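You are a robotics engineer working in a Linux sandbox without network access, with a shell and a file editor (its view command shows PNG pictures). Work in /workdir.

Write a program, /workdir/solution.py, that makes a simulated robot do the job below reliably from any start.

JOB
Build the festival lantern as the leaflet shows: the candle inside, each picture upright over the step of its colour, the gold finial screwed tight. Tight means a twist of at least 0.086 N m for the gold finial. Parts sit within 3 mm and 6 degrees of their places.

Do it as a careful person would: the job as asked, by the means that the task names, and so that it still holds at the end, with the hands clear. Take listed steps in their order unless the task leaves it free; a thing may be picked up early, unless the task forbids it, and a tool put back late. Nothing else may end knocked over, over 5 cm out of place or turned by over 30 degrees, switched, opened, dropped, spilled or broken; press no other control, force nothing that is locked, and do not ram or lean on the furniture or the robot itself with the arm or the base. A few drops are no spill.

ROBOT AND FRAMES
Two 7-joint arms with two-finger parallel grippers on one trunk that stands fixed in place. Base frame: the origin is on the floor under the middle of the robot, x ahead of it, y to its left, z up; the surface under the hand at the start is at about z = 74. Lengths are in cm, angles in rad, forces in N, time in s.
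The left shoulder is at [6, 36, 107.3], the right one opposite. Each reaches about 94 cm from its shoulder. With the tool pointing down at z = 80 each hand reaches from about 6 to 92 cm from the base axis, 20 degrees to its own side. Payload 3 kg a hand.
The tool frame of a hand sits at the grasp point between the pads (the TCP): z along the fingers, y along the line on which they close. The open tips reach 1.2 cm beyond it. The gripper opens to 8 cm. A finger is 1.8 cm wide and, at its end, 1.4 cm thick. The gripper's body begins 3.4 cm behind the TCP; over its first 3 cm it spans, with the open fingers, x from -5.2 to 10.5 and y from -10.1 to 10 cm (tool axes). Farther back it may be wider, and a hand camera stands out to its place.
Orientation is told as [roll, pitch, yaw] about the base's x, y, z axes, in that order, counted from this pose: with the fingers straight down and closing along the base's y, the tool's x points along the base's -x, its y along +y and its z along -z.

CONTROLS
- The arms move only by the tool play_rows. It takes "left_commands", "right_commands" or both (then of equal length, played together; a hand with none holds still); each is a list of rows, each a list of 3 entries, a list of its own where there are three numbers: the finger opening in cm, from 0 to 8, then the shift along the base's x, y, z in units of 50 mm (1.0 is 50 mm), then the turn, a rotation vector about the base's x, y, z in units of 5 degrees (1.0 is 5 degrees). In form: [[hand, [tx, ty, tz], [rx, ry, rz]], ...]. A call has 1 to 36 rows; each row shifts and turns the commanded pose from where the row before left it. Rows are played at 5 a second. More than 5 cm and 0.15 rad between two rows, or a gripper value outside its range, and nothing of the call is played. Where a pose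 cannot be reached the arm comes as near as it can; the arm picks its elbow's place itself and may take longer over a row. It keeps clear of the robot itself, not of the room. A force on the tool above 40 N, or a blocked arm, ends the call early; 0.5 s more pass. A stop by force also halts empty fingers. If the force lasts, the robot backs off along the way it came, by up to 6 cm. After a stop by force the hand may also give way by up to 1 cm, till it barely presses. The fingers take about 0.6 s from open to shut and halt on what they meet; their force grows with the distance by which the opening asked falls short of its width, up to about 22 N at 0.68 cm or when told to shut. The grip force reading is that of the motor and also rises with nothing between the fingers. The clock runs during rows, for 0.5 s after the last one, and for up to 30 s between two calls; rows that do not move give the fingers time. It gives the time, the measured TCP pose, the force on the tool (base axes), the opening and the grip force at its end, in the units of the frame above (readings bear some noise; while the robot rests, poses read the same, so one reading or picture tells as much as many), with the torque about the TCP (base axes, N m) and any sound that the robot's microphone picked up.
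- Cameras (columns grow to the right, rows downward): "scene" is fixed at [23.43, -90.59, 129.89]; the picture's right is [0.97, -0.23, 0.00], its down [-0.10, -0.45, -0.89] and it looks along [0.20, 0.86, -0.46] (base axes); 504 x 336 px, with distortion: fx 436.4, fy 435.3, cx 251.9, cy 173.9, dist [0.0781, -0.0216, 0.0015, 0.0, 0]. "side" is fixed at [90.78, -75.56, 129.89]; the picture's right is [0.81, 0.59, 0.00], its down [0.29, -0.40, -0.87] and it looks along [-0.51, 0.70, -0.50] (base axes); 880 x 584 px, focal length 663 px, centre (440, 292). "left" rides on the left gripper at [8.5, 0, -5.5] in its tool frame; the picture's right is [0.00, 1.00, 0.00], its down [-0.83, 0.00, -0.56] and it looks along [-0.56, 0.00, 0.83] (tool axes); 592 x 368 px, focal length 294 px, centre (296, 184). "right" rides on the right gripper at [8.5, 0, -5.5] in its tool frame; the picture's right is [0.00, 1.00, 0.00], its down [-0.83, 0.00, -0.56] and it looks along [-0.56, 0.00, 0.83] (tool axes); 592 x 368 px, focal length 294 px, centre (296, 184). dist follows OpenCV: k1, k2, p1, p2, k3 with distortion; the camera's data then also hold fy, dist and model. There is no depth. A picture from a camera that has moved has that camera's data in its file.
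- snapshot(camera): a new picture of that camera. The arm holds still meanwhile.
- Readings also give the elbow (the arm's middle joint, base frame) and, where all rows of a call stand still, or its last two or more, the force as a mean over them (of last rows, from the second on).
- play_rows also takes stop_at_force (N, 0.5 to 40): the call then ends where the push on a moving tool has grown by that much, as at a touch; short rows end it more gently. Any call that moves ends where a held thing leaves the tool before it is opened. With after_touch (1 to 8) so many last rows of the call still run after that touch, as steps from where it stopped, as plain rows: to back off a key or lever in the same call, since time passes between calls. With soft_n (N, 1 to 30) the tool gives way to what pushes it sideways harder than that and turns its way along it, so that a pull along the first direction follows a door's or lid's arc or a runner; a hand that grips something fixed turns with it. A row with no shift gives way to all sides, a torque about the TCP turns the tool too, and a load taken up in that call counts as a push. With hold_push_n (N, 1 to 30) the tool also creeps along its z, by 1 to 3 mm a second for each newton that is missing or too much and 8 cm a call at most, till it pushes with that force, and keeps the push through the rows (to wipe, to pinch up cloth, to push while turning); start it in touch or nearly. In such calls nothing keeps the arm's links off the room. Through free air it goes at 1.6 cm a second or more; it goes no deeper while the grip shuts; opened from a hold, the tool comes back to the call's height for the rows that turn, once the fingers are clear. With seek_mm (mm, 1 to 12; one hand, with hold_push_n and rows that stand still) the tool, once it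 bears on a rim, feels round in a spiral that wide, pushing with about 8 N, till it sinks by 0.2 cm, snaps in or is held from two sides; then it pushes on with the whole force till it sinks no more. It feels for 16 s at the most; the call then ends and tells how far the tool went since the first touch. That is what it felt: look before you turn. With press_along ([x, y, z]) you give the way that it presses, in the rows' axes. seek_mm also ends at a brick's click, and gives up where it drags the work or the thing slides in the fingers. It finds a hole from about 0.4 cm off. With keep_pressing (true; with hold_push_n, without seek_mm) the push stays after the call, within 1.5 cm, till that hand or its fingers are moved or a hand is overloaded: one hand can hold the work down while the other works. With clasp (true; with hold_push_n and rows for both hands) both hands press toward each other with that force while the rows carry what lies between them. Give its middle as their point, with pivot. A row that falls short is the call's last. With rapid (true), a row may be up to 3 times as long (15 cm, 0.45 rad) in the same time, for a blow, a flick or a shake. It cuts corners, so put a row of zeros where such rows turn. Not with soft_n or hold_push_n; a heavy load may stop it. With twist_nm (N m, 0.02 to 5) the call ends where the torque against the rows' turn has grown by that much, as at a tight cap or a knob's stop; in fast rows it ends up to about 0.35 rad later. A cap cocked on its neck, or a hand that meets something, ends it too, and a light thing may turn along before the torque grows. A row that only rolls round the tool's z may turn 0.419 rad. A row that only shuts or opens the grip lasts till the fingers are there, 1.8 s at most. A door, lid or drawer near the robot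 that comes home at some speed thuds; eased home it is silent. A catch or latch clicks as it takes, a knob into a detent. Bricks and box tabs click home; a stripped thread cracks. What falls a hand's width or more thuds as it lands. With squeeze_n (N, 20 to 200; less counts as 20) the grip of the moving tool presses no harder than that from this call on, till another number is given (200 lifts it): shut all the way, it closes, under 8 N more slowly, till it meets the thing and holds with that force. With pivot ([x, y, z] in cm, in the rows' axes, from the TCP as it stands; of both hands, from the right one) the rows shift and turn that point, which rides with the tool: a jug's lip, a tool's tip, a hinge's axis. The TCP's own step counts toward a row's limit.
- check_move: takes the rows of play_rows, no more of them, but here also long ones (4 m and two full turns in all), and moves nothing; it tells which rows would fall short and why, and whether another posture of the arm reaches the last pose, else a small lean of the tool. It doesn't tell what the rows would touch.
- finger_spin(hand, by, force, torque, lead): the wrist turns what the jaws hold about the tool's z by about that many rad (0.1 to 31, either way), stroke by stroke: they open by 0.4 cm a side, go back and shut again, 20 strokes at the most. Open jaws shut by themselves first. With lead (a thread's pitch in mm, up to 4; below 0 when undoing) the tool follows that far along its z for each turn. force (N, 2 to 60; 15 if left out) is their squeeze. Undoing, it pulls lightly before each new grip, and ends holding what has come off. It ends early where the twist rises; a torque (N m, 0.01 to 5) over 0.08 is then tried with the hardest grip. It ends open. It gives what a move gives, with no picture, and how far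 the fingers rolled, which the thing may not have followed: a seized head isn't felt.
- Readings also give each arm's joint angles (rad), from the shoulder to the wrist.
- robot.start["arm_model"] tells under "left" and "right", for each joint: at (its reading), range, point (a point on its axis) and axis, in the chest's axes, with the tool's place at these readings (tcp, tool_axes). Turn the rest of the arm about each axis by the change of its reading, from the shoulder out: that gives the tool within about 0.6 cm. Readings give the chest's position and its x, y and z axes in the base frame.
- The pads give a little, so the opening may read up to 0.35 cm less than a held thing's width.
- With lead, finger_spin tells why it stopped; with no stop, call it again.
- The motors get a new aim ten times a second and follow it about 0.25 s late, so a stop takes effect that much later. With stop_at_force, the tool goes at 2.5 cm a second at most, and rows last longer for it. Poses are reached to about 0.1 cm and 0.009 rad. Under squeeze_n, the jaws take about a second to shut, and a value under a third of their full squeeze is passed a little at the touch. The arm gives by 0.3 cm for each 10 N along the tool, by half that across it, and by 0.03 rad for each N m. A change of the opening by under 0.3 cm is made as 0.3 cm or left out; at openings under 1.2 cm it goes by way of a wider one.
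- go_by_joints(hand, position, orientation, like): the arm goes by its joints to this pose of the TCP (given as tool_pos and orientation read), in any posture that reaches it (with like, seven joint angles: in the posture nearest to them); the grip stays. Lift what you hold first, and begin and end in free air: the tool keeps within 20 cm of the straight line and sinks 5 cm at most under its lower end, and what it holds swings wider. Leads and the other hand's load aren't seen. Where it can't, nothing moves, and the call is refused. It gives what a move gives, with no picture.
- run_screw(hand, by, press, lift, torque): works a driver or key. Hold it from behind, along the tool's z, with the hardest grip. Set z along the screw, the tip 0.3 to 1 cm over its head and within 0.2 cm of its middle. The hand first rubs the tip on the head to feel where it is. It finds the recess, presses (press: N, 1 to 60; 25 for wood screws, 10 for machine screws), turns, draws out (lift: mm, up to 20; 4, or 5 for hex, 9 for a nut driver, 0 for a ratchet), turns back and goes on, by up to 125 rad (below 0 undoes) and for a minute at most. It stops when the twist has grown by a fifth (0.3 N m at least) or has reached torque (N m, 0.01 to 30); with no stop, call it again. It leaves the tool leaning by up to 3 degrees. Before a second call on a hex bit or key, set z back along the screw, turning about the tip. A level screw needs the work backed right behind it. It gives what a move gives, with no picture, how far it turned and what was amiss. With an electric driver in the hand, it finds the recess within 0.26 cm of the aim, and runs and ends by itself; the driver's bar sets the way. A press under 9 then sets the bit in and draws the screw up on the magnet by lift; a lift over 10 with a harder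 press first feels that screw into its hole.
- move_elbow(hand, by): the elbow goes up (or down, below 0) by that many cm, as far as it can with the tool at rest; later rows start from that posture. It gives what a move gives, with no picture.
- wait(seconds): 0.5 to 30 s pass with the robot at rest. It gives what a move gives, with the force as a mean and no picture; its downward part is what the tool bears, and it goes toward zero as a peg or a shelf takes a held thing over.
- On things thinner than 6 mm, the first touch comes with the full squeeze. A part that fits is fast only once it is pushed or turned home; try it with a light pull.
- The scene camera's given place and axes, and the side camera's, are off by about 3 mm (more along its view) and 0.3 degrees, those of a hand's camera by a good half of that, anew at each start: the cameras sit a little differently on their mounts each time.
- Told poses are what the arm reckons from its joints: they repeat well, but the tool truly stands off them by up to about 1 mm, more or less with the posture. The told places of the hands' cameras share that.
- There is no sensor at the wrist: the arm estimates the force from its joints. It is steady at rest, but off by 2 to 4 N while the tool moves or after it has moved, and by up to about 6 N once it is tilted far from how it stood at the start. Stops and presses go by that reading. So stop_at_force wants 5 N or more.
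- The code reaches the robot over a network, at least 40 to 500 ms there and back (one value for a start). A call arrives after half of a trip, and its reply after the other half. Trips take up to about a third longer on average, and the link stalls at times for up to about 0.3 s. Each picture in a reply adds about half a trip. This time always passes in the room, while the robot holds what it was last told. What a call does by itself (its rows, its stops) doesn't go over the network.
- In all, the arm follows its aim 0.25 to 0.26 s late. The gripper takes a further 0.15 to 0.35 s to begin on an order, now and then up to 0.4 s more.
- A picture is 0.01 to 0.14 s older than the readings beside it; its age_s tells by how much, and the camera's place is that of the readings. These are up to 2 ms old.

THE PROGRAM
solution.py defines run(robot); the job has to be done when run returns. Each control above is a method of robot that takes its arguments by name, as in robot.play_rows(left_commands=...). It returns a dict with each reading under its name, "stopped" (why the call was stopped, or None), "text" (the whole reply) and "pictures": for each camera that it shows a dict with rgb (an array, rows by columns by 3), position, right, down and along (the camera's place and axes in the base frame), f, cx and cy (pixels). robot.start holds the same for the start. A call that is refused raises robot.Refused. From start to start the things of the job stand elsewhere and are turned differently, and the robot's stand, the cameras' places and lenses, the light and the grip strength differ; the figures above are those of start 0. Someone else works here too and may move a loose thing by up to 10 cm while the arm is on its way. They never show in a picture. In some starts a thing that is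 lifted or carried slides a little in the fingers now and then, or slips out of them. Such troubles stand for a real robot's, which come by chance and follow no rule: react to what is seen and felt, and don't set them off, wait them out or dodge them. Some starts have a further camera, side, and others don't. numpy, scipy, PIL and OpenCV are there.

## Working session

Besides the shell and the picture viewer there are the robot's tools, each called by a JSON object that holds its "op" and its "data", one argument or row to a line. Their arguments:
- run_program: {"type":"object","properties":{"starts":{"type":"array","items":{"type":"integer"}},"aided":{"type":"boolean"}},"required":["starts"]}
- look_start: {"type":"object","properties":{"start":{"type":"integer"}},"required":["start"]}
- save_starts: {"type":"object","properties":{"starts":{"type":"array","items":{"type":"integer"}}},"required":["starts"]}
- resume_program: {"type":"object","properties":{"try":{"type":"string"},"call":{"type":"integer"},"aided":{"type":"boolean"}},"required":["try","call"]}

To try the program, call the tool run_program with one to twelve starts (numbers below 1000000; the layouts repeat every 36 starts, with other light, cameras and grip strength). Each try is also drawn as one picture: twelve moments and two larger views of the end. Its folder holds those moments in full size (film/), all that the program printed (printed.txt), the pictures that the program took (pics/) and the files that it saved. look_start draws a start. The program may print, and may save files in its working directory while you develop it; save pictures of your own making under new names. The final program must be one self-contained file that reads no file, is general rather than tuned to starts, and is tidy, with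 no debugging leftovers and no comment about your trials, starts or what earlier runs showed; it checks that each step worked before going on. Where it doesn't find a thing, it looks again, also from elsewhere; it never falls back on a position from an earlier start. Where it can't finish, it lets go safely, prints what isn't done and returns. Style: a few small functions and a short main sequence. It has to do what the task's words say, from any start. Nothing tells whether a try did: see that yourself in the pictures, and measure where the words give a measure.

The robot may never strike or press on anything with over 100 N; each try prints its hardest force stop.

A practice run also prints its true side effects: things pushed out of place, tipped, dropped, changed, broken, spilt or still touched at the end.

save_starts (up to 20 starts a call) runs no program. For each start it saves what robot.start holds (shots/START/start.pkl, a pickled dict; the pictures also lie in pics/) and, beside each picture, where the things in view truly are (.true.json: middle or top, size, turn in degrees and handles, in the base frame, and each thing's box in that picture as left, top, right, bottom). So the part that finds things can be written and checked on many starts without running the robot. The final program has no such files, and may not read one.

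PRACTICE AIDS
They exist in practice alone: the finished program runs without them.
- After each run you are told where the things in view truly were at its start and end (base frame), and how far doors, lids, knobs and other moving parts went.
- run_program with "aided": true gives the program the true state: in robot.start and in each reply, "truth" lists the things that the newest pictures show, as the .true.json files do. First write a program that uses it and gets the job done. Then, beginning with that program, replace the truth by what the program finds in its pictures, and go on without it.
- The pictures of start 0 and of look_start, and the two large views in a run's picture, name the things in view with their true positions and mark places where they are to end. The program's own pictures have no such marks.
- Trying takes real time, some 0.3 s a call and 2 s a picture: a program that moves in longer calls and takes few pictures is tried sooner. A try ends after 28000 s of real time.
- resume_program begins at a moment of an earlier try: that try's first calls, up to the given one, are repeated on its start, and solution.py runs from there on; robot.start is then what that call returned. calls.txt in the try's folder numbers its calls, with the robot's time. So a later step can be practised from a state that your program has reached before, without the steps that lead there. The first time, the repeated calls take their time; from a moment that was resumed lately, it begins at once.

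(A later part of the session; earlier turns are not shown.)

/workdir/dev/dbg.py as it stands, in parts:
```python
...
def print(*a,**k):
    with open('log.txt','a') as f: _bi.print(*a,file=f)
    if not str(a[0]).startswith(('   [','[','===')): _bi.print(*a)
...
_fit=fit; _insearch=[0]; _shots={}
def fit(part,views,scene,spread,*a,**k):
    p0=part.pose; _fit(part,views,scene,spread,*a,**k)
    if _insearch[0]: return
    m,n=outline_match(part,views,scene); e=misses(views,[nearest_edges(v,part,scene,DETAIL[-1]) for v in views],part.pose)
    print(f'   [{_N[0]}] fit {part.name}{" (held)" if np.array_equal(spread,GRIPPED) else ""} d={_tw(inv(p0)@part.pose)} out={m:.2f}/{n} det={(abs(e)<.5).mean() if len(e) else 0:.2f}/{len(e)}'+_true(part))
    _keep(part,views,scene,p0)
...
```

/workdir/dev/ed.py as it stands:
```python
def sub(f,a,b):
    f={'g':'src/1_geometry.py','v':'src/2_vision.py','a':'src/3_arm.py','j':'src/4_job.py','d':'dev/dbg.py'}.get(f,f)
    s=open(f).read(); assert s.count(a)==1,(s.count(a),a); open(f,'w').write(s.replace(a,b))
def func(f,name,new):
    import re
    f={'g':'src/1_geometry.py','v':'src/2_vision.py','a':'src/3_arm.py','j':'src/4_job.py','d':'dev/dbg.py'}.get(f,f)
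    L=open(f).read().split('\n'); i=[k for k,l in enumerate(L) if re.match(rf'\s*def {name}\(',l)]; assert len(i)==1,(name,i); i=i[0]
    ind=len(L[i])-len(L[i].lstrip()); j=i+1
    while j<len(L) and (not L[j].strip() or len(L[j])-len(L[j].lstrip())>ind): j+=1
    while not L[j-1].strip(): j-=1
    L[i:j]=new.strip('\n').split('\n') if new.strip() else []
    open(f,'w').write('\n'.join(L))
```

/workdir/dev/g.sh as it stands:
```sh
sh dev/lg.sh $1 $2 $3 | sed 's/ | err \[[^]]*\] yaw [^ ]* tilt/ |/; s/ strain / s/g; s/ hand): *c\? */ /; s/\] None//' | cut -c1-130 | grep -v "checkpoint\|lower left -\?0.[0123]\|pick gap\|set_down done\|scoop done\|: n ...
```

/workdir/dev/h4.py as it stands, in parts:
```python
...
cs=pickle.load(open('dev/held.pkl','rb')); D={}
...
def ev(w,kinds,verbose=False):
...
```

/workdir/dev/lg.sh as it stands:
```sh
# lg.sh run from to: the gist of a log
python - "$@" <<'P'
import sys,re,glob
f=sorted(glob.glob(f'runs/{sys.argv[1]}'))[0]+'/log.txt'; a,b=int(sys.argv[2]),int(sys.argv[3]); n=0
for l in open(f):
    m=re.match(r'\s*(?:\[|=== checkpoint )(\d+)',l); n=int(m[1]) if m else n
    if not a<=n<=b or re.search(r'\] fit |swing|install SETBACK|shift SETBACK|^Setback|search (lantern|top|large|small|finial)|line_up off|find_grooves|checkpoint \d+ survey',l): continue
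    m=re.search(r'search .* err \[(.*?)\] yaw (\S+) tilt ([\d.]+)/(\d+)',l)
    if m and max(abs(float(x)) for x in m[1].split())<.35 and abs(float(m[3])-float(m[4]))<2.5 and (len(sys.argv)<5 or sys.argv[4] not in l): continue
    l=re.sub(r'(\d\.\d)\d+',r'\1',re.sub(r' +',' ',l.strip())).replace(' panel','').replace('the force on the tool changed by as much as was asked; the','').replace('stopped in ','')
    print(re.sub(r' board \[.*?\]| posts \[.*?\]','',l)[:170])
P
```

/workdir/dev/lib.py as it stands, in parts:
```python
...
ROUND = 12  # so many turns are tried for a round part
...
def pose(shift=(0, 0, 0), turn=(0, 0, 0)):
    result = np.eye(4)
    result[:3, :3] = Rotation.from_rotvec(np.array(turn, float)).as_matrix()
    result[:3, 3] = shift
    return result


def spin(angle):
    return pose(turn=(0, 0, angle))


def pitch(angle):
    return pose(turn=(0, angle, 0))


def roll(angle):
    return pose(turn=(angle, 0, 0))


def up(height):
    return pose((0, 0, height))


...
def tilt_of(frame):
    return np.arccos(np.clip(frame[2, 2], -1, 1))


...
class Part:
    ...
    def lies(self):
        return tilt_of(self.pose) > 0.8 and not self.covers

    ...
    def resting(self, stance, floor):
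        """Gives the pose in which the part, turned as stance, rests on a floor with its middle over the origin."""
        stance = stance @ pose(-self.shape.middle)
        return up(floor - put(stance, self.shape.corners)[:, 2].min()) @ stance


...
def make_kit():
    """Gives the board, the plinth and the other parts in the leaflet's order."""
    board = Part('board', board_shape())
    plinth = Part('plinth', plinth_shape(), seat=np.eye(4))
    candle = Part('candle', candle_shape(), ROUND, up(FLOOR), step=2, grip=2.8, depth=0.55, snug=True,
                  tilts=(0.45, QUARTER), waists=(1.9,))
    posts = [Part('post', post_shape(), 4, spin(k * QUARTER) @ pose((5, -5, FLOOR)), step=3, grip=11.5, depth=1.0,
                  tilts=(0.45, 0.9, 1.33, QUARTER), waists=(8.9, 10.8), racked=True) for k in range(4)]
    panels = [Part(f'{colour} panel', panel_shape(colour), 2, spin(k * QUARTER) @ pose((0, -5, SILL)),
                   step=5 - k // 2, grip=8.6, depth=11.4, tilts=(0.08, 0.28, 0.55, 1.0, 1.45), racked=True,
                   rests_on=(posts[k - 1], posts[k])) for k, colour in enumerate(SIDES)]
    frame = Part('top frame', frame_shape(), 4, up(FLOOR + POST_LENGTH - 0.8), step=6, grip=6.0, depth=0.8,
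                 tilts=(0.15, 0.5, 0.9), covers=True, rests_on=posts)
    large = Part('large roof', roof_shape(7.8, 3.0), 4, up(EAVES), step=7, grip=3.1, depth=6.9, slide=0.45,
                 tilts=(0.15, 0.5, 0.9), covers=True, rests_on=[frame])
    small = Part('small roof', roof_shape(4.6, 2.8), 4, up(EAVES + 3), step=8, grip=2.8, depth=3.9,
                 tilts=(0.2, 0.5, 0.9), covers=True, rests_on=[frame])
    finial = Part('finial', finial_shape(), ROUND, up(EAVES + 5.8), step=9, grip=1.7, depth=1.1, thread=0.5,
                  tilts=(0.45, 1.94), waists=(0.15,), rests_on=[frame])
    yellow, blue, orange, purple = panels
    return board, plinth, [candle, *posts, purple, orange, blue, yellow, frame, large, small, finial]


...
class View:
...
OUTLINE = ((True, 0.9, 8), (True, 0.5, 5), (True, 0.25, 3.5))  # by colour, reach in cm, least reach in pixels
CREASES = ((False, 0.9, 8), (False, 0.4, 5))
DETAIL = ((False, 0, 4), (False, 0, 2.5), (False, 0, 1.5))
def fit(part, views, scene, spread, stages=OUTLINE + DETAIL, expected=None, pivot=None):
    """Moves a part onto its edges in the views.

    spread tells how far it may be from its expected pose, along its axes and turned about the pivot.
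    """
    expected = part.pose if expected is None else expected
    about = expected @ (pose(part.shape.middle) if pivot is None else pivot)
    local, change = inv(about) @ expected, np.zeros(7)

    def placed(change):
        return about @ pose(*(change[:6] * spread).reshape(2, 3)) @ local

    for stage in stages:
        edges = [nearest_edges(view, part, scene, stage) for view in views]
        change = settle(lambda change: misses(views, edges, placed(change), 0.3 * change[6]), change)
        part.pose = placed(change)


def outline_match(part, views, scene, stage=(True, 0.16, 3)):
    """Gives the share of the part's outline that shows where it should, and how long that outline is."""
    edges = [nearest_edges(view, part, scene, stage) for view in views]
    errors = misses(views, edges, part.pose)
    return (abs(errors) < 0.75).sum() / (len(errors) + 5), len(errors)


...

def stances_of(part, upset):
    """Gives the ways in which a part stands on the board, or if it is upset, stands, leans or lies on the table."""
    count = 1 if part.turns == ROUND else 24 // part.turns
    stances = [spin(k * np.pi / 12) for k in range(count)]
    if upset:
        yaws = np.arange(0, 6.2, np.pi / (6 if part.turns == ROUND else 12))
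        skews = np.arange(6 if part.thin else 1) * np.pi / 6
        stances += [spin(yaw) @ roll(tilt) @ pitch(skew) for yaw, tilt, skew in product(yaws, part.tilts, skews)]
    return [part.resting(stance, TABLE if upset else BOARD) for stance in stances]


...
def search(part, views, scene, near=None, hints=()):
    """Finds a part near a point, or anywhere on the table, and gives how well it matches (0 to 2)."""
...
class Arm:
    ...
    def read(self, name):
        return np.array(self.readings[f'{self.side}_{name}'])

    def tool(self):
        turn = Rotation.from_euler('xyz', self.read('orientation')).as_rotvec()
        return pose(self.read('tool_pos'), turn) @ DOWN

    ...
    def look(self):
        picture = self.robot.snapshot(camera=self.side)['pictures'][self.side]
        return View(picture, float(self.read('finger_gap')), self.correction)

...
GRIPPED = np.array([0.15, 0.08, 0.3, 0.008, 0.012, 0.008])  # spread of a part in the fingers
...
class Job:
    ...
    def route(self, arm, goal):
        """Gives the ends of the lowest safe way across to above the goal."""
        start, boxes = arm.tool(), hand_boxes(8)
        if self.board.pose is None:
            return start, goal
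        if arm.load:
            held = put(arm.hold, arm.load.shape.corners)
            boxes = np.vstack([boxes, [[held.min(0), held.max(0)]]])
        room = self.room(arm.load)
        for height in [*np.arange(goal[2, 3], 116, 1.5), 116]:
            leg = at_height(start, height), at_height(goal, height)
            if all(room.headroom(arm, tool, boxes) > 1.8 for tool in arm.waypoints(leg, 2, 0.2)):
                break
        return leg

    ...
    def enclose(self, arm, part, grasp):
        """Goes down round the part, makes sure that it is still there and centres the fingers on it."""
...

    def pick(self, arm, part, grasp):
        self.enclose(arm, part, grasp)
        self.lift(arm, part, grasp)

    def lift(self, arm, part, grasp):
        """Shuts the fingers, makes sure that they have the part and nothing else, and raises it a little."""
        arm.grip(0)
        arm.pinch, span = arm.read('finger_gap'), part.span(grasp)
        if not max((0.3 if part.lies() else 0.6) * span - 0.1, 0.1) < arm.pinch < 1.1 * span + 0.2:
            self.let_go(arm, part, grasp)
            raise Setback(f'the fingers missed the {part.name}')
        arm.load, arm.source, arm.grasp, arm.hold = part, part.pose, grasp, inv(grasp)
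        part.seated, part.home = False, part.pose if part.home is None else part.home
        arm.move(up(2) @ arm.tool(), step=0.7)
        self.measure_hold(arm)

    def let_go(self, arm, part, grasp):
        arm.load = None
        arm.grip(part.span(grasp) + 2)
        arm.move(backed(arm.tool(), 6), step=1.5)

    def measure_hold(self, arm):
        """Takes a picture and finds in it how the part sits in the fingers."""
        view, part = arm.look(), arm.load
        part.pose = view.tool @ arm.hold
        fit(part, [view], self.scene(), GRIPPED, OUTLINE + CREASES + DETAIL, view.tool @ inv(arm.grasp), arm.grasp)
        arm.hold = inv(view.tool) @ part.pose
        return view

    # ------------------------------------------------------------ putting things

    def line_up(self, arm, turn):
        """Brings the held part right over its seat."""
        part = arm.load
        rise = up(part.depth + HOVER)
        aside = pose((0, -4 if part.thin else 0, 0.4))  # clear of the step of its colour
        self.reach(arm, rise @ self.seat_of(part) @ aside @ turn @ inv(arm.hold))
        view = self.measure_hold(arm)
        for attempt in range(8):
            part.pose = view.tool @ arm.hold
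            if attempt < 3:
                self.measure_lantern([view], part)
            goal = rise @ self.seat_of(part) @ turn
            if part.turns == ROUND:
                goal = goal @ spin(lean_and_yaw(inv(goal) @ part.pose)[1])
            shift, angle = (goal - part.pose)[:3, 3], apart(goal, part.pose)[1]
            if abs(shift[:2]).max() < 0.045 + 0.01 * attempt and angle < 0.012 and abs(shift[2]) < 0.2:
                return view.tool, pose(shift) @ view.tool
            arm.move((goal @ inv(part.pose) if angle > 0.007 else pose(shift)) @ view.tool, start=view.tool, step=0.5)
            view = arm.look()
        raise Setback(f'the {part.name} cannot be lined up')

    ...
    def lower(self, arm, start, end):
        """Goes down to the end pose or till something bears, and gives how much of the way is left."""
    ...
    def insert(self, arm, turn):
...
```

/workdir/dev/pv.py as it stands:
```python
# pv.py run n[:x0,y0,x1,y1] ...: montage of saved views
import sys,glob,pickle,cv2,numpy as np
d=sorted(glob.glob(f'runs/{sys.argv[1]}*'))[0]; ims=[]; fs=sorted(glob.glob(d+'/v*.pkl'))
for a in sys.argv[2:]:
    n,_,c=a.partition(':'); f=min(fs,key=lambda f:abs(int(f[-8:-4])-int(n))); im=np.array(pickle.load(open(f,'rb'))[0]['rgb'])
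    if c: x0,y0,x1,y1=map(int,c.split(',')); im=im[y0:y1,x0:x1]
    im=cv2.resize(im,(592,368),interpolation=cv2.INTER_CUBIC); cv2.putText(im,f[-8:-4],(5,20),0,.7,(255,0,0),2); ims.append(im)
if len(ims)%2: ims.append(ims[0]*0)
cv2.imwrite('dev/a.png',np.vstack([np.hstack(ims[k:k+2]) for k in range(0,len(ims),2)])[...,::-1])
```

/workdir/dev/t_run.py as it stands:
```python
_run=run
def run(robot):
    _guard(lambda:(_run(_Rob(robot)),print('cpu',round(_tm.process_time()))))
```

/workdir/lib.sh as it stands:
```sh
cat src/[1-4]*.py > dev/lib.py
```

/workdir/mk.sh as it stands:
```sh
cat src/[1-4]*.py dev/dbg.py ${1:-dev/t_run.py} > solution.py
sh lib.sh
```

```bash
cd /workdir && sh dev/g.sh 058_start27 160 440 | cut -c1-120 | head -60; echo; sh dev/g.sh 058_start12 40 300 | cut -c1-120 | head -50
```

```text
[161] line_up SETBACK a post is out of its place
[167] STOP row 7 (right [([-0.3, -0.6, 0.1], [37.8, -33.9, 85.7])
[167] lower left 1.3 f [-0.3 -0.6 0.1]
[170] STOP row 7 (right [([-1.1, -0.7, 0.6], [37.8, -33.8, 85.7])
[170] lower left 1.3 f [-1.1 -0.7 0.6]
[173] STOP row 6 (right [([-0.2, -0.3, -0.3], [37.8, -34.0, 85.7])
[173] lower left 1.3 f [-0.2 -0.3 -0.3]
[176] STOP row 7 (right [([0.5, -2.1, 0.3], [37.8, -33.7, 85.7])
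[176] lower left 1.3 f [ 0.5 -2.1 0.3]
[179] STOP row 7 (right [([-0.6, 0.6, -0.6], [37.8, -34.1, 85.7])
[179] lower left 1.2 f [-0.6 0.6 -0.6]
[182] STOP row 7 (right [([-0.7, -0.5, 0.1], [37.8, -33.9, 85.7])
[182] lower left 1.2 f [-0.7 -0.5 0.1]
[198] inspect purple at [ 37.7 -33.4 80.5] tilt 5 slope 85
[199] plan purple: right take [ 37.8 -33.1 83.9] lean 5 yaw -0 s2.3 give [61. -5.9 86.9] lean 0 yaw 84 s0.0
[228] plan orange: right take [ 37.6 -28.3 84.2] lean 0 yaw 0 s2.1 give [ 55.6 -10.3 86.9] lean 0 yaw -6 s0.7
[257] plan blue: right take [ 37.6 -22.7 84.1] lean 0 yaw 0 s1.1 give [51.3 -4.8 86.8] lean 0 yaw 83 s0.0
[274] line_up SETBACK a post is out of its place
[280] STOP row 10 (right [([1.3, -0.1, 1.0], [37.4, -22.7, 85.4])
[280] lower left 1.1 f [ 1.3 -0.1 1. ]
[283] STOP row 6 (right [([0.2, -1.6, -0.9], [37.4, -22.6, 85.3])
[283] lower left 1.1 f [ 0.2 -1.6 -0.9]
[286] STOP row 8 (right [([-0.3, -0.8, -0.5], [37.4, -22.8, 85.4])
[286] lower left 1.1 f [-0.3 -0.8 -0.5]
[289] STOP row 8 (right [([-0.4, -2.5, 0.9], [37.4, -22.6, 85.3])
[289] lower left 1.0 f [-0.4 -2.5 0.9]
[292] STOP row 8 (right [([-0.5, -0.2, 1.1], [37.3, -22.8, 85.4])
[292] lower left 1.1 f [-0.5 -0.2 1.1]
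[295] STOP row 7 (right [([-0.1, -0.7, -0.3], [37.3, -22.7, 85.3])
[295] lower left 1.0 f [-0.1 -0.7 -0.3]
[312] inspect blue at [ 37.5 -22.2 80.5 ] tilt 5 slope 85
[313] plan blue: right take [ 37.6 -21.9 83.9] lean 5 yaw 0 s0.6 give [51.1 -4.9 86.9] lean 0 yaw 83 s0.0
[339] plan yellow: right take [ 37.5 -17.1 84. ] lean 0 yaw -0 s0.6 give [56.7 -0.3 86.7] lean 0 yaw -6 s1.0
[373] plan top frame: left take [51.3 14.5 81.5] lean 0 yaw -73 s0.0 give [56.2 -5.3 94.7] lean 0 yaw -96 s0.0
[401] plan large roof: right take [ 56.6 -25.8 78.5] lean 0 yaw 71 s0.0 give [56.1 -5.6 93.6] lean 0 yaw 84 s0.0
[430] inspect small roof at [59.8 36.8 76.4 ] tilt 11 slope 79
[431] plan small roof: left take [59.9 37.1 77.9] lean 4 yaw -80 s0.1 give [56.2 -5.4 96.1] lean 7 yaw -96 s0.1

[48] plan post: left take [38.6 8.3 86.7] lean 0 yaw -93 s0.0 give [ 52.7 -10.5 88.7] lean 0 yaw -109 s0.2
[71] plan post: left take [38.6 20.3 86.7] lean 0 yaw -90 s0.0 give [56.1 -1.1 88.5] lean 0 yaw -108 s0.0
[85] STOP row 4 (left the held thing left the tool; the commanded pose is now the [([0.5, -0.1, -0.5], [38.5, 20.2, 99.3
[85] line_up SETBACK the post left the fingers
[100] inspect post at [38.6 20.2 81.3] tilt 0 slope 90
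[101] plan post: left take [38.6 20.3 86.6] lean 0 yaw -92 s0.0 give [56. -1. 88.6] lean 0 yaw -108 s0.0
[126] plan post: left take [38.5 26.3 86.7] lean 0 yaw -90 s0.9 give [46.6 2.1 88.6] lean 0 yaw -108 s0.0
[147] plan post: left take [38.6 14.3 86.7] lean 0 yaw -90 s0.0 give [43.5 -7.3 88.6] lean 0 yaw -108 s0.0
[173] plan purple: right take [ 37.5 -39. 83.7] lean 0 yaw -0 s2.9 give [45. -2.5 86.8] lean 0 yaw 72 s0.0
[199] plan orange: right take [ 37.5 -33.3 83.7] lean 0 yaw -0 s3.0 give [51.2 0.6 86.8] lean 0 yaw 161 s0.7
[215] line_up SETBACK a post is out of its place
[221] STOP row 5 (right [([-0.2, 3.9, 0.7], [37.8, -33.3, 85.6])
[221] lower left 1.5 f [-0.2 3.9 0.7]
[224] STOP row 6 (right [([1.0, 0.0, -0.9], [37.7, -33.3, 85.6])
[224] lower left 1.5 f [ 1. 0. -0.9]
[227] STOP row 5 (right [([0.1, -0.2, -0.5], [37.6, -33.5, 85.5])
[227] lower left 1.5 f [ 0.1 -0.2 -0.5]
[230] STOP row 5 (right [([0.2, 1.4, -0.4], [37.7, -33.1, 85.5])
[230] lower left 1.5 f [ 0.2 1.4 -0.4]
[233] STOP row 5 (right [([1.1, 2.5, -2.2], [37.7, -33.5, 85.5])
[233] lower left 1.5 f [ 1.1 2.5 -2.2]
[236] STOP row 5 (right [([-0.6, 0.6, -0.4], [37.7, -33.4, 85.5])
[236] lower left 1.5 f [-0.6 0.6 -0.4]
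[252] inspect orange at [ 37.5 -33.8 80.5] tilt 6 slope 84
[253] plan orange: right take [ 37.6 -34.2 84.3] lean 10 yaw 0 s0.9 give [51.3 0.6 87.1] lean 7 yaw 161 s0.7
[279] plan blue: right take [ 37.5 -27.8 84. ] lean 0 yaw -0 s2.2 give [54.3 -5.8 86.7] lean 0 yaw 71 s0.0
```

```bash
cd /workdir && sh dev/g.sh 058_start10 280 420 | cut -c1-150 | head -30; grep "finial" runs/058_start10/log.txt | grep search | cut -c1-120
```

```text
[308] inspect small roof at [52.0 40.4 76.3] tilt 10 slope 81
[309] plan small roof: left take [52.1 40.7 77.8] lean 4 yaw -68 s0.0 give [53.7 2.3 96.1] lean 7 yaw -90 s0.1
[338] inspect finial at [27.8 15.3 75.4 ] tilt 31 slope 64
[338] make_room False
[349] plan finial: right take [28.3 14.8 75.7] lean 1 yaw 179 s3.4 give [53.7 2.2 97.5] lean 0 yaw 89 s0.0
[368] STOP row 8 (right [([2.0, -0.5, 1.9], [53.7, 1.9, 98.2])
[368] lower left 0.4 f [ 2. -0.5 1.9]
[377] STOP row 9 (right [([1.6, 0.3, 1.3], [53.9, 1.9, 98.2])
[377] lower left 0.4 f [1.6 0.3 1.3]
[384] STOP row 9 (right [([1.2, 0.6, 1.9], [53.8, 1.9, 98.2])
[384] lower left 0.4 f [1.2 0.6 1.9]
[399] confirm finial [-0.1 -0.0 0.3 0.0 -0.0 -0.0]
[404] finger_spin None 15.0 7 [[53.7, 2.2, 97.2], [0.5, -0.5, 0.2]]
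[405] finger_spin None 15.5 6 [[53.7, 2.3, 97.0], [0.9, -1.4, 0.8]]
[406] STOP the twist at the wrist rose to the torque asked for [
[406] finger_spin the twist at the wrist rose to the torque asked for 7.6 5 [[53.7, 2.3, 97.0], [1.0, -1.6, 0.7]]
[412] confirm finial [-0.1 -0.0 0.0 0.0 -0.0 0.0]
[412] tighten tight [-0.1 -0.0 0.0 0.0 -0.0 0.0]
The lantern is built and the finial is tight.
cpu 76
   [14] search finial 1.69 at [28.564 14.5   76.378] tilt 13.6 yaw -6.3
   [338] search finial 1.69 at [27.862 15.351 75.43 ] tilt 30.8 yaw -145.6
   [348] search finial 1.69 at [28.305 14.837 75.619] tilt 1.5 yaw -1.2
   [353] search finial 1.66 at [28.538 14.687 75.731] tilt 1.0 yaw 177.3
```

```bash
cd /workdir && cat > dev/h5.py <<'E'
from h4 import *
import h4
def cost2(r,wc,wd,wp,ws,s,tc=1.5,td=.75):
    c,d=r['ms']
    f=lambda m,t:1-(abs(m)<t).sum()/(len(m)+5)
    return wc*f(c,tc)+wd*f(d,td)+wp*(r['ch']@r['ch'])+ws*s
real=[('033_start3',179),('059_start27',157),('059_start27',160),('058_start23',196),('058_start23',198),('058_start12',210),('058_start12',213),('058_start27',156),('058_start27',159),('058_start27',270),('058_start27',272),('058_start23',391),('048_start2',202),('048_start33',362),('033_start0',89),('033_start6',97),('033_start6',99),('047_start75',72)]
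for name,cf,w in [('quad',h4.cost,(1,1,.015,.02)),('share',cost2,(1,1,.015,.02)),('share',cost2,(1,1,.025,.02)),('share',cost2,(.5,1,.015,.02)),('share',cost2,(1,1,.01,.0))]:
    h4.cost=cf; print(name,w,ev(w,['panel']),ev(w,['post']))
    out=[];fp=[]
    for k,e in sorted(D.items()):
        c=cs[k]; R=e['R'][3:8]; b=min(range(5),key=lambda j:cf(R[j],*w,j*.6))
        if (c['run'][5:],c['n']) in real: out.append(f"{c['n']}:{R[b]['d'][2]:.1f}"+(f"/{e['true'][2]:.1f}" if e['true'] is not None else ''))
        elif R[b]['d'][2]>0.5 and (e['true'] is None or e['true'][2]<.5): fp.append((c['run'][5:],c['n'],c['s']['name'],round(float(R[b]['d'][2]),1)))
    print('   ',*out); print('   fp',fp)
E
python dev/h5.py
```

```text
quad (1, 1, 0.015, 0.02) ([(0, 0.11), (9, 0.21), (17, 0.32), (11, 0.28)], 599) ([(2, 0.1), (4, 0.11), (7, 0.2), (13, 0.4)], 690)
    89:0.3/2.2 179:1.2/1.8 97:1.3/1.3 99:1.2/1.2 72:2.4/2.2 202:1.8/1.9 362:1.6/1.8 210:1.6 213:1.7 196:1.1 198:1.2 391:1.5 156:1.9 159:2.0 270:1.3 272:1.5
   fp [('043_start66', 151, 'post', 0.6), ('058_start12', 218, 'orange panel', 1.5), ('058_start17', 152, 'purple panel', 1.2), ('058_start23', 203, 'blue panel', 1.1), ('058_start23', 367, 'blue panel', 0.5), ('058_start27', 79, 'post', 1.4), ('058_start27', 82, 'post', 1.4), ('058_start27', 89, 'post', 1.4), ('058_start27', 164, 'purple panel', 1.9), ('058_start27', 277, 'blue panel', 1.3)]
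share (1, 1, 0.015, 0.02) ([(0, 0.11), (5, 0.16), (9, 0.23), (9, 0.25)], 599) ([(2, 0.1), (2, 0.1), (8, 0.2), (10, 0.31)], 690)
    89:0.3/2.2 179:1.2/1.8 97:1.3/1.3 99:1.2/1.2 72:2.4/2.2 202:1.8/1.9 362:1.6/1.8 210:1.6 213:1.7 196:1.1 198:1.2 391:1.5 156:1.9 159:1.9 270:1.3 272:1.5
   fp [('043_start66', 151, 'post', 0.6), ('058_start12', 218, 'orange panel', 1.7), ('058_start23', 203, 'blue panel', 1.0), ('058_start23', 367, 'blue panel', 0.5), ('058_start27', 79, 'post', 1.4), ('058_start27', 82, 'post', 1.4), ('058_start27', 89, 'post', 1.4), ('058_start27', 164, 'purple panel', 1.9), ('058_start27', 277, 'blue panel', 1.3)]
share (1, 1, 0.025, 0.02) ([(0, 0.11), (7, 0.17), (9, 0.22), (9, 0.22)], 599) ([(2, 0.1), (3, 0.11), (7, 0.21), (10, 0.34)], 690)
    89:1.5/2.2 179:1.2/1.8 97:1.3/1.3 99:1.2/1.2 72:2.4/2.2 202:1.8/1.9 362:1.6/1.8 210:1.6 213:1.7 196:1.1 198:1.2 391:1.5 156:1.9 159:1.9 270:1.3 272:1.3
   fp [('043_start66', 151, 'post', 0.6), ('058_start12', 218, 'orange panel', 1.7), ('058_start23', 203, 'blue panel', 1.0), ('058_start23', 367, 'blue panel', 0.5), ('058_start27', 79, 'post', 1.4), ('058_start27', 82, 'post', 1.4), ('058_start27', 89, 'post', 1.4), ('058_start27', 164, 'purple panel', 1.9), ('058_start27', 277, 'blue panel', 1.3)]
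share (0.5, 1, 0.015, 0.02) ([(0, 0.11), (6, 0.16), (8, 0.21), (9, 0.25)], 599) ([(2, 0.1), (1, 0.09), (6, 0.2), (10, 0.36)], 690)
    89:0.3/2.2 179:1.2/1.8 97:1.3/1.3 99:1.2/1.2 72:2.4/2.2 202:1.8/1.9 362:1.6/1.8 210:1.6 213:1.7 196:1.1 198:1.2 391:1.7 156:1.9 159:1.9 270:1.3 272:1.3
   fp [('043_start66', 151, 'post', 0.6), ('058_start12', 218, 'orange panel', 1.7), ('058_start23', 203, 'blue panel', 1.0), ('058_start23', 367, 'blue panel', 0.5), ('058_start27', 79, 'post', 1.4), ('058_start27', 82, 'post', 1.4), ('058_start27', 89, 'post', 1.4), ('058_start27', 164, 'purple panel', 1.9), ('058_start27', 277, 'blue panel', 1.3)]
share (1, 1, 0.01, 0.0) ([(1, 0.13), (6, 0.17), (8, 0.22), (8, 0.23)], 599) ([(2, 0.1), (2, 0.1), (8, 0.19), (10, 0.28)], 690)
    89:0.3/2.2 179:1.2/1.8 97:1.3/1.3 99:1.2/1.2 72:2.4/2.2 202:1.8/1.9 362:1.6/1.8 210:1.6 213:1.7 196:1.1 198:1.2 391:1.7 156:1.9 159:1.9 270:1.4 272:1.5
   fp [('043_start66', 151, 'post', 0.6), ('058_start12', 218, 'orange panel', 1.7), ('058_start17', 152, 'purple panel', 1.2), ('058_start18', 240, 'yellow panel', 1.0), ('058_start23', 203, 'blue panel', 1.0), ('058_start23', 367, 'blue panel', 0.5), ('058_start27', 79, 'post', 1.4), ('058_start27', 82, 'post', 1.4), ('058_start27', 89, 'post', 1.4), ('058_start27', 164, 'purple panel', 1.9), ('058_start27', 277, 'blue panel', 1.3)]
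```

```bash
cd /workdir && cp -r src src_058 && cat > dev/e1.py <<'E'
from ed import *
sub('v','''    """Moves a part onto its edges in the views.

    spread tells how far it may be from its expected pose, along its axes and turned about the pivot.
    """''','''    """Moves a part onto its edges in the views, and gives how far from its expected pose that is.

    spread tells how far it may be from there, along its axes and turned about the pivot; it is the result's unit.
    """''')
sub('v','''        part.pose = placed(change)


''','''        part.pose = placed(change)
    return norm(change[:6])


''')
func('j','measure_hold','''
    def measure_hold(self, arm):
        """Takes a picture and finds in it how the part sits in the fingers, in which it may have slid down."""
        view, part, scene, results = arm.look(), arm.load, self.scene(), []
        for sag in np.arange(0, 2.5, 0.6):
            part.pose = up(-sag) @ view.tool @ inv(arm.grasp)
            stretch = fit(part, [view], scene, GRIPPED, OUTLINE + CREASES + DETAIL, pivot=arm.grasp)
            match = sum(outline_match(part, [view], scene, stage)[0] for stage in ((True, 0, 2), (False, 0, 1)))
            results.append((match - 0.02 * (stretch ** 2 + sag), part.pose))
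        part.pose = max(results, key=lambda result: result[0])[1]
        arm.hold = inv(view.tool) @ part.pose
        return view
''')
func('j','pick','''
    def pick(self, arm, part, grasp):
        """Takes a part, and takes it anew if it slides down in the fingers as they rise."""
        for last in (False, False, True):
            self.enclose(arm, part, grasp)
            self.lift(arm, part, grasp)
            if last or (arm.tool() - part.pose @ grasp)[2, 3] < 0.6:
                break
            self.lower(arm, arm.tool(), arm.source @ inv(arm.hold))
            part.pose = arm.source
            self.let_go(arm, part, grasp)
''')
sub('j',"aside = pose((0, -4 if part.thin else 0, 0.4))  # clear of the step of its colour","aside = pose((0, -4 * part.thin, 1.8))  # clear of the step of its colour, and of the seat if it has slid")
sub('j',"boxes = np.vstack([boxes, [[held.min(0), held.max(0)]]])","boxes = np.vstack([boxes, [[held.min(0), held.max(0) + (0, 0, 0.7)]]])")
sub('d','''    p0=part.pose; _fit(part,views,scene,spread,*a,**k)
    if _insearch[0]: return
''','''    p0=part.pose; r=_fit(part,views,scene,spread,*a,**k)
    if not _insearch[0] and not np.array_equal(spread,GRIPPED): _told(part,views,scene,p0)
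    return r
_mh=Job.measure_hold
def _mh2(s,arm):
    v=_mh(s,arm); _told(arm.load,[v],s.scene(),v.tool@inv(arm.grasp),' (held)'); return v
Job.measure_hold=_mh2
def _told(part,views,scene,p0,tag=''):
''')
sub('d','''{" (held)" if np.array_equal(spread,GRIPPED) else ""}''','{tag}')
E
cd dev && python - <<'E'
import os; os.chdir('..'); import sys; sys.path.insert(0,'dev'); exec(open('dev/e1.py').read())
E
cd .. && sh mk.sh && (time OMP_NUM_THREADS=1 S=a timeout 550 python dev/simu.py 3) 2>&1 | tail -8; grep "(held)" runs/sima/log.txt | head -8 | cut -c1-120
```

```text
The lantern is built and the finial is tight.
cpu 58
off seat: []

real	0m57.423s
user	0m56.859s
sys	0m0.926s
   [24] fit candle (held) d=[-0.002 -0.001  0.    -0.001 -0.     0.002] out=0.94/100 det=0.98/157 | err [ 0. -0.  0.] ya
   [27] fit candle (held) d=[-0.001  0.001 -0.    -0.001  0.     0.002] out=0.95/97 det=0.98/157 | err [-0. -0.  0.] yaw
   [47] fit post (held) d=[-0.062  0.     0.037  0.     0.001 -0.   ] out=0.88/38 det=1.00/55 | err [-0.    0.05  0.03] 
   [50] fit post (held) d=[-0.002  0.001  0.018  0.    -0.001 -0.   ] out=0.88/54 det=1.00/71 | err [-0.    0.01  0.01] 
   [70] fit post (held) d=[-0.06   0.002  0.035  0.     0.001 -0.   ] out=0.88/38 det=1.00/55 | err [0.   0.05 0.03] yaw
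   [73] fit post (held) d=[ 0.     0.003  0.017  0.    -0.001 -0.   ] out=0.88/54 det=1.00/71 | err [0.   0.01 0.01] yaw
   [91] fit post (held) d=[ 0.034  0.001 -0.051  0.     0.002  0.002] out=0.90/56 det=0.97/73 | err [ 0.04 -0.   -0.06] 
   [94] fit post (held) d=[ 0.039  0.    -0.06   0.     0.002 -0.   ] out=0.87/49 det=0.96/73 | err [-0.   -0.05 -0.07] 
```

```bash
cd /workdir && sed -n '/checkpoint .* small roof/,$p' runs/058_start10/log.txt | cut -c1-140 | grep -v "fit lantern\|fit top\|search [lts]" | head -50; python dev/pv.py 058_start10 336 338 353 359 362 365
```

```text
=== checkpoint 333 small roof
   [337] swing left [5.28, 36.39, 139.99] moved 0.04
   [338] search finial 1.69 at [27.862 15.351 75.43 ] tilt 30.8 yaw -145.6
[338] inspect finial at [27.862 15.351 75.43 ] tilt 31 slope 64 board [47.675  2.385 75.2    0.     0.    -0.001]
[338] plan finial: none
[338] plan finial: none
[338] make_room False
[338] retrieve SETBACK no hand can take the finial
[338] install SETBACK no hand can take the finial
Setback: no hand can take the finial.
   [340] swing left [-1.49, 38.5, 138.99] moved 0.03
   [348] search finial 1.69 at [28.305 14.837 75.619] tilt 1.5 yaw -1.2
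=== checkpoint 348 survey
[349] plan finial: right take [28.3 14.8 75.7] lean 1 yaw 179 strain 3.4 give [53.7  2.2 97.5] lean 0 yaw 89 strain 0.0
   [353] search finial 1.66 at [28.538 14.687 75.731] tilt 1.0 yaw 177.3
   [357] fit finial d=[ 0.063  0.002 -0.053  0.002 -0.002  0.003] out=0.82/106 det=0.28/229
   [360] fit finial (held) d=[ 0.124 -0.004 -0.144  0.003 -0.005  0.001] out=0.75/72 det=0.69/184
[360] pick gap 2.48 force 29.9
   [363] fit finial (held) d=[ 0.031 -0.007 -0.024 -0.008  0.009 -0.001] out=0.88/62 det=0.63/183
[367] line_up off [ 0.019  0.039  1.713 -0.001  0.007 -0.013] f [1.7 0.  0.6]
   [368] STOP stopped in row 8 (right hand): the force on the tool changed by as much as was asked; the  [([2.0, -0.5, 1.9], [53.79, 1.96, 9
[368] lower left 0.43 f [ 2.  -0.5  1.9] posts []
   [372] fit finial (held) d=[-0.019  0.003  0.015  0.002 -0.007  0.001] out=0.90/65 det=0.68/184
[376] line_up off [-0.024 -0.019  1.787 -0.001  0.002  0.007] f [1.4 0.4 0.2]
   [377] STOP stopped in row 9 (right hand): the force on the tool changed by as much as was asked; the  [([1.6, 0.3, 1.3], [53.91, 1.94, 98
[377] lower left 0.49 f [1.6 0.3 1.3] posts []
   [381] fit finial (held) d=[ 0.013 -0.    -0.009 -0.001  0.001 -0.001] out=0.92/69 det=0.62/184
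[383] line_up off [-0.007  0.005  1.632  0.001  0.002 -0.004] f [ 0.3  0.7 -0.1]
   [384] STOP stopped in row 9 (right hand): the force on the tool changed by as much as was asked; the  [([1.2, 0.6, 1.9], [53.84, 1.96, 98
[384] lower left 0.46 f [1.2 0.6 1.9] posts []
   [388] fit finial (held) d=[ 0.002 -0.003  0.01  -0.004 -0.005  0.001] out=0.92/69 det=0.62/183
[390] line_up off [ 0.024  0.033  1.611 -0.001  0.002  0.005] f [ 2.2 -0.4 -0.6]
[391] lower left 0.04 f [0.6 0.8 3.3] posts []
   [394] fit finial d=[-0.051 -0.028  0.469  0.005 -0.004  0.006] out=0.86/96 det=0.69/235
[394] check_seated finial [ 0.074 -0.013  0.639  0.005 -0.004 -0.005]
=== checkpoint 394 finial
   [399] fit finial d=[-0.177 -0.016  0.128  0.012 -0.024 -0.009] out=0.97/190 det=0.70/481
[399] confirm finial [-0.181 -0.019  0.378  0.012 -0.024 -0.009]
   [403] fit finial d=[-0.02  -0.033  0.026 -0.002  0.     0.   ] out=0.82/97 det=0.69/216
[404] finger_spin None 15.027 7 [[53.7, 2.21, 97.24], [0.5, -0.5, 0.2]]
[405] finger_spin None 15.533 6 [[53.75, 2.33, 97.03], [0.9, -1.4, 0.8]]
   [406] STOP the twist at the wrist rose to the torque asked for [] None
[406] finger_spin the twist at the wrist rose to the torque asked for 7.679 5 [[53.72, 2.37, 97.05], [1.0, -1.6, 0.7]]
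   [412] fit finial d=[-0.15  -0.016 -0.159  0.002 -0.016  0.007] out=0.93/172 det=0.80/460
[412] confirm finial [-0.153 -0.018  0.091  0.002 -0.016  0.007]
[412] tighten tight [-0.153 -0.018  0.091  0.002 -0.016  0.007]
The lantern is built and the finial is tight.
cpu 76
```

View /workdir/dev/a.png

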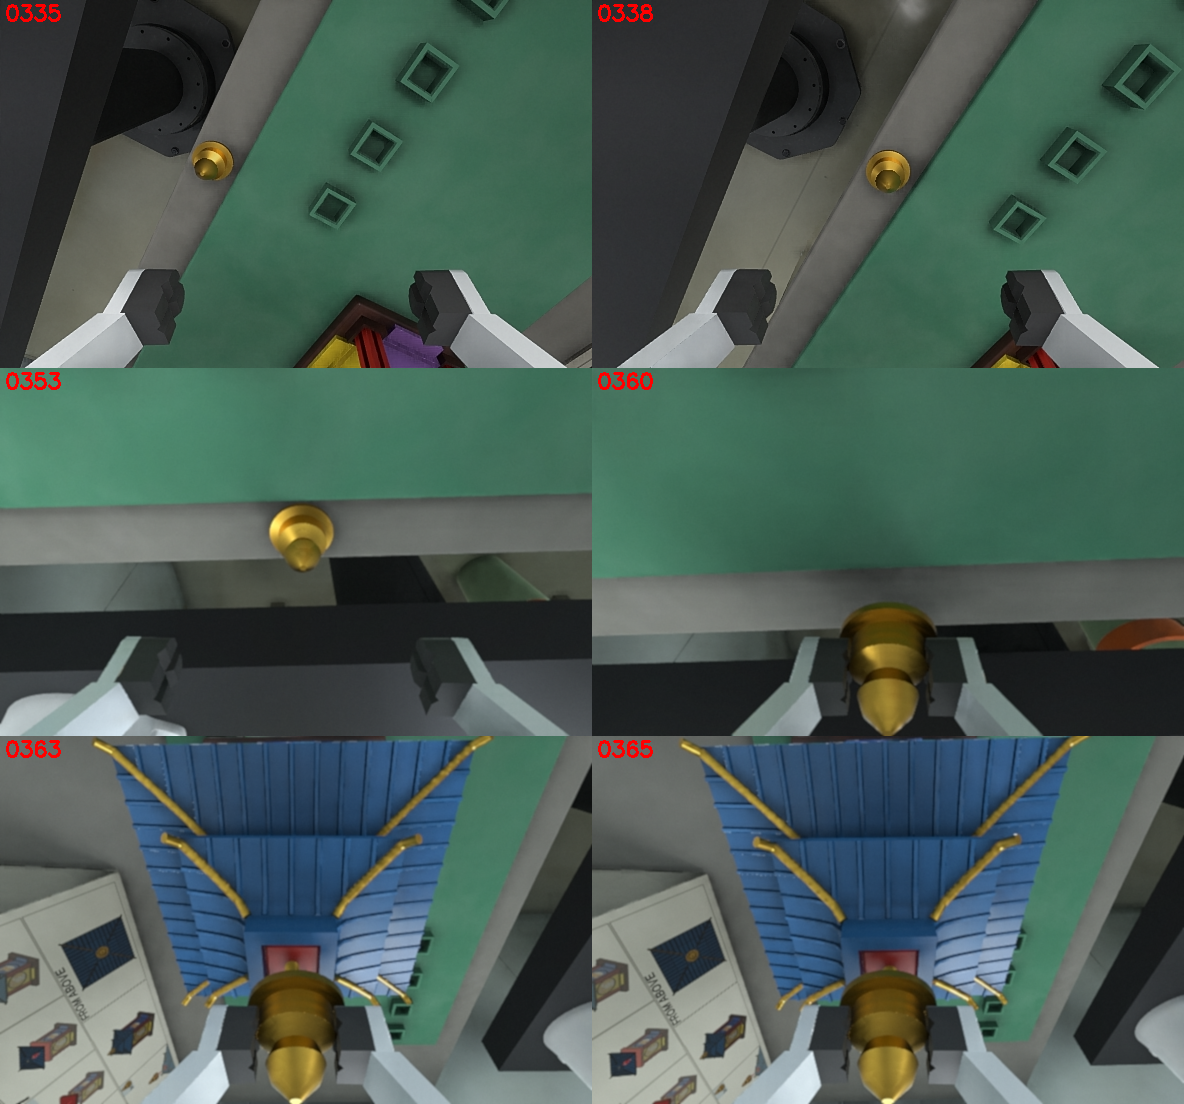

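```bash
cd /workdir && python - <<'E'
import glob,re,collections
st=collections.defaultdict(list)
for f in sorted(glob.glob('runs/04[37]*/log.txt')+glob.glob('runs/058*/log.txt')):
    n=0
    for l in open(f):
        if 'pick gap' in l: n=0
        if 'line_up off' in l: n+=1
        m=re.search(r'check_seated (.*?) \[',l)
        if m: st[m[1].split()[-1] if 'panel' in m[1] else m[1]].append((n,f[5:-8]))
for k,v in st.items(): print(k,len(v),[x for x in v if x[0]>1])
E
sed -n '/checkpoint 348/,/check_seated/p' runs/058_start10/log.txt | grep "fit lantern\|fit top\|line_up" | cut -c1-120; grep -h "confirm finial" runs/058*/log.txt | awk 'NR%2==1' | cut -c1-100
```

```text
candle 25 []
post 100 [(2, '043_start49'), (2, '043_start67'), (2, '047_start85'), (2, '058_start27')]
panel 101 []
top frame 25 []
large roof 22 []
small roof 21 []
finial 22 [(4, '058_start10')]
   [363] fit lantern d=[-0.016  0.021  0.09  -0.006  0.006  0.002] out=0.73/175 det=0.59/401
   [365] fit lantern d=[-0.051 -0.002  0.014 -0.001  0.002  0.001] out=0.71/151 det=0.62/369
   [367] fit lantern d=[-0.043 -0.031  0.02  -0.     0.002  0.001] out=0.68/152 det=0.60/371
[367] line_up off [ 0.019  0.039  1.713 -0.001  0.007 -0.013] f [1.7 0.  0.6]
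   [372] fit lantern d=[ 0.028 -0.064 -0.02  -0.002  0.001 -0.001] out=0.60/204 det=0.58/428
   [374] fit lantern d=[-0.044  0.063  0.004  0.001  0.001 -0.001] out=0.62/182 det=0.59/400
   [376] fit lantern d=[-0.008 -0.007 -0.03  -0.     0.001 -0.001] out=0.66/172 det=0.58/385
[376] line_up off [-0.024 -0.019  1.787 -0.001  0.002  0.007] f [1.4 0.4 0.2]
   [381] fit lantern d=[ 0.025  0.007  0.059  0.    -0.001  0.004] out=0.68/156 det=0.57/382
   [383] fit lantern d=[-0.009  0.018 -0.04   0.     0.    -0.002] out=0.65/162 det=0.59/378
[383] line_up off [-0.007  0.005  1.632  0.001  0.002 -0.004] f [ 0.3  0.7 -0.1]
   [388] fit lantern d=[ 0.003 -0.018  0.017  0.     0.    -0.001] out=0.67/191 det=0.57/414
   [390] fit lantern d=[-0.023  0.012 -0.009  0.001 -0.001  0.001] out=0.68/165 det=0.59/376
[390] line_up off [ 0.024  0.033  1.611 -0.001  0.002  0.005] f [ 2.2 -0.4 -0.6]
[399] confirm finial [-0.181 -0.019  0.378  0.012 -0.024 -0.009]
[452] confirm finial [-0.012 -0.143  0.525  0.003 -0.006 -0.003]
[364] confirm finial [ 0.013 -0.072  0.494  0.003 -0.005  0.007]
[363] confirm finial [ 0.051  0.262  0.534 -0.005  0.002 -0.002]
[375] confirm finial [-0.241 -0.001  0.527 -0.001 -0.002  0.011]
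[360] confirm finial [ 0.224  0.072  0.491 -0.004  0.001 -0.001]
[388] confirm finial [-0.079 -0.017  0.508  0.    -0.007 -0.004]
[361] confirm finial [ 0.013 -0.015  0.577 -0.     0.011  0.001]
[708] confirm finial [-0.222 -0.019  0.561  0.004 -0.006  0.001]
[388] confirm finial [ 0.041 -0.127  0.568  0.011  0.    -0.003]
[412] confirm finial [ 0.036 -0.004  0.535  0.007  0.017 -0.002]
[521] confirm finial [ 0.041  0.307  0.595 -0.002  0.004  0.003]
```

```bash
cd /workdir && cat > dev/e1.py <<'E'
import sys; sys.path.insert(0,'dev')
from ed import *
sub('g',"        return tilt_of(self.pose) > 0.8 and not self.covers","        return tilt_of(self.pose) > 0.8 and (self.racked or self.turns == ROUND)")
sub('g',"tilts=(0.45, 1.94), waists=(0.15,), rests_on=[frame])","tilts=(0.45, 1.94), waists=(0.15,), covers=True, rests_on=[frame])")
func('v','stances_of','''
def stances_of(part, floor, upset):
    """Gives the ways in which a part stands on a floor, or if it is upset, leans or lies there."""
    if not upset:
        return [up(floor) @ spin(k * np.pi / 12) @ pose(-part.shape.middle * (1, 1, 0))
                for k in range(1 if part.turns == ROUND else 24 // part.turns)]
    yaws = np.arange(0, 6.2, np.pi / (6 if part.turns == ROUND else 12))
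    skews = np.arange(6 if part.thin else 1) * np.pi / 6
    return [part.resting(spin(yaw) @ roll(tilt) @ pitch(skew), floor)
            for yaw, tilt, skew in product(yaws, part.tilts, skews)]
''')
E
grep -n "covers" src/*.py; sed -n '/^def search/,/return score/p' src/2*.py
```

```text
src/1_geometry.py:258:    covers: bool = False  # in the fingers it hides its seat from the camera
src/1_geometry.py:284:        return tilt_of(self.pose) > 0.8 and not self.covers
src/1_geometry.py:316:                 tilts=(0.15, 0.5, 0.9), covers=True, rests_on=posts)
src/1_geometry.py:318:                 tilts=(0.15, 0.5, 0.9), covers=True, rests_on=[frame])
src/1_geometry.py:320:                 tilts=(0.2, 0.5, 0.9), covers=True, rests_on=[frame])
src/4_job.py:385:        if part.covers and any(arm.load for arm in self.arms):
src/4_job.py:801:            if part.covers:
def search(part, views, scene, near=None, hints=()):
    """Finds a part near a point, or anywhere on the table, and gives how well it matches (0 to 2)."""
    low, high = ((16, -52), (88, 54)) if near is None else (near[:2] - 11, near[:2] + 11)
    others = [other for other in scene if other is not part]
    rest = [view.without(others) for view in views]
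    patches = [view.patches_of(part, others) for view in rest]
    results, known = [], [] if part.pose is None else [part.pose]
    upward = sum(frame[:3, 2] for frame in known) + np.array([0, 0, 0.3])
    for upset in (False, True):
        guesses = likely_poses(part, patches, stances_of(part, upset), (*low, 0), (*high, 4 * upset), 3 + 5 * upset)
        for part.pose in [*known, *hints, *guesses]:
            fit(part, rest, scene, spread_of(1, upset), OUTLINE + OUTLINE[-1:])
            doubt = 0.05 * upset + 0.08 * np.clip(part.corners()[:, 2].min() - BOARD, 0, 3)
            results.append((outline_match(part, rest, scene)[0] + colour_match(part, patches) - doubt, part.pose, upset))
        score, part.pose, upset = max(results, key=lambda result: result[0])
        if score > 1.25 and near is None and part.turns != ROUND:
            break
    part.pose = max((part.pose @ end for end in part.ends), key=lambda frame: frame[:3, 2] @ upward)
    fit(part, views, scene, spread_of(0.2, upset), DETAIL)
    return score
```

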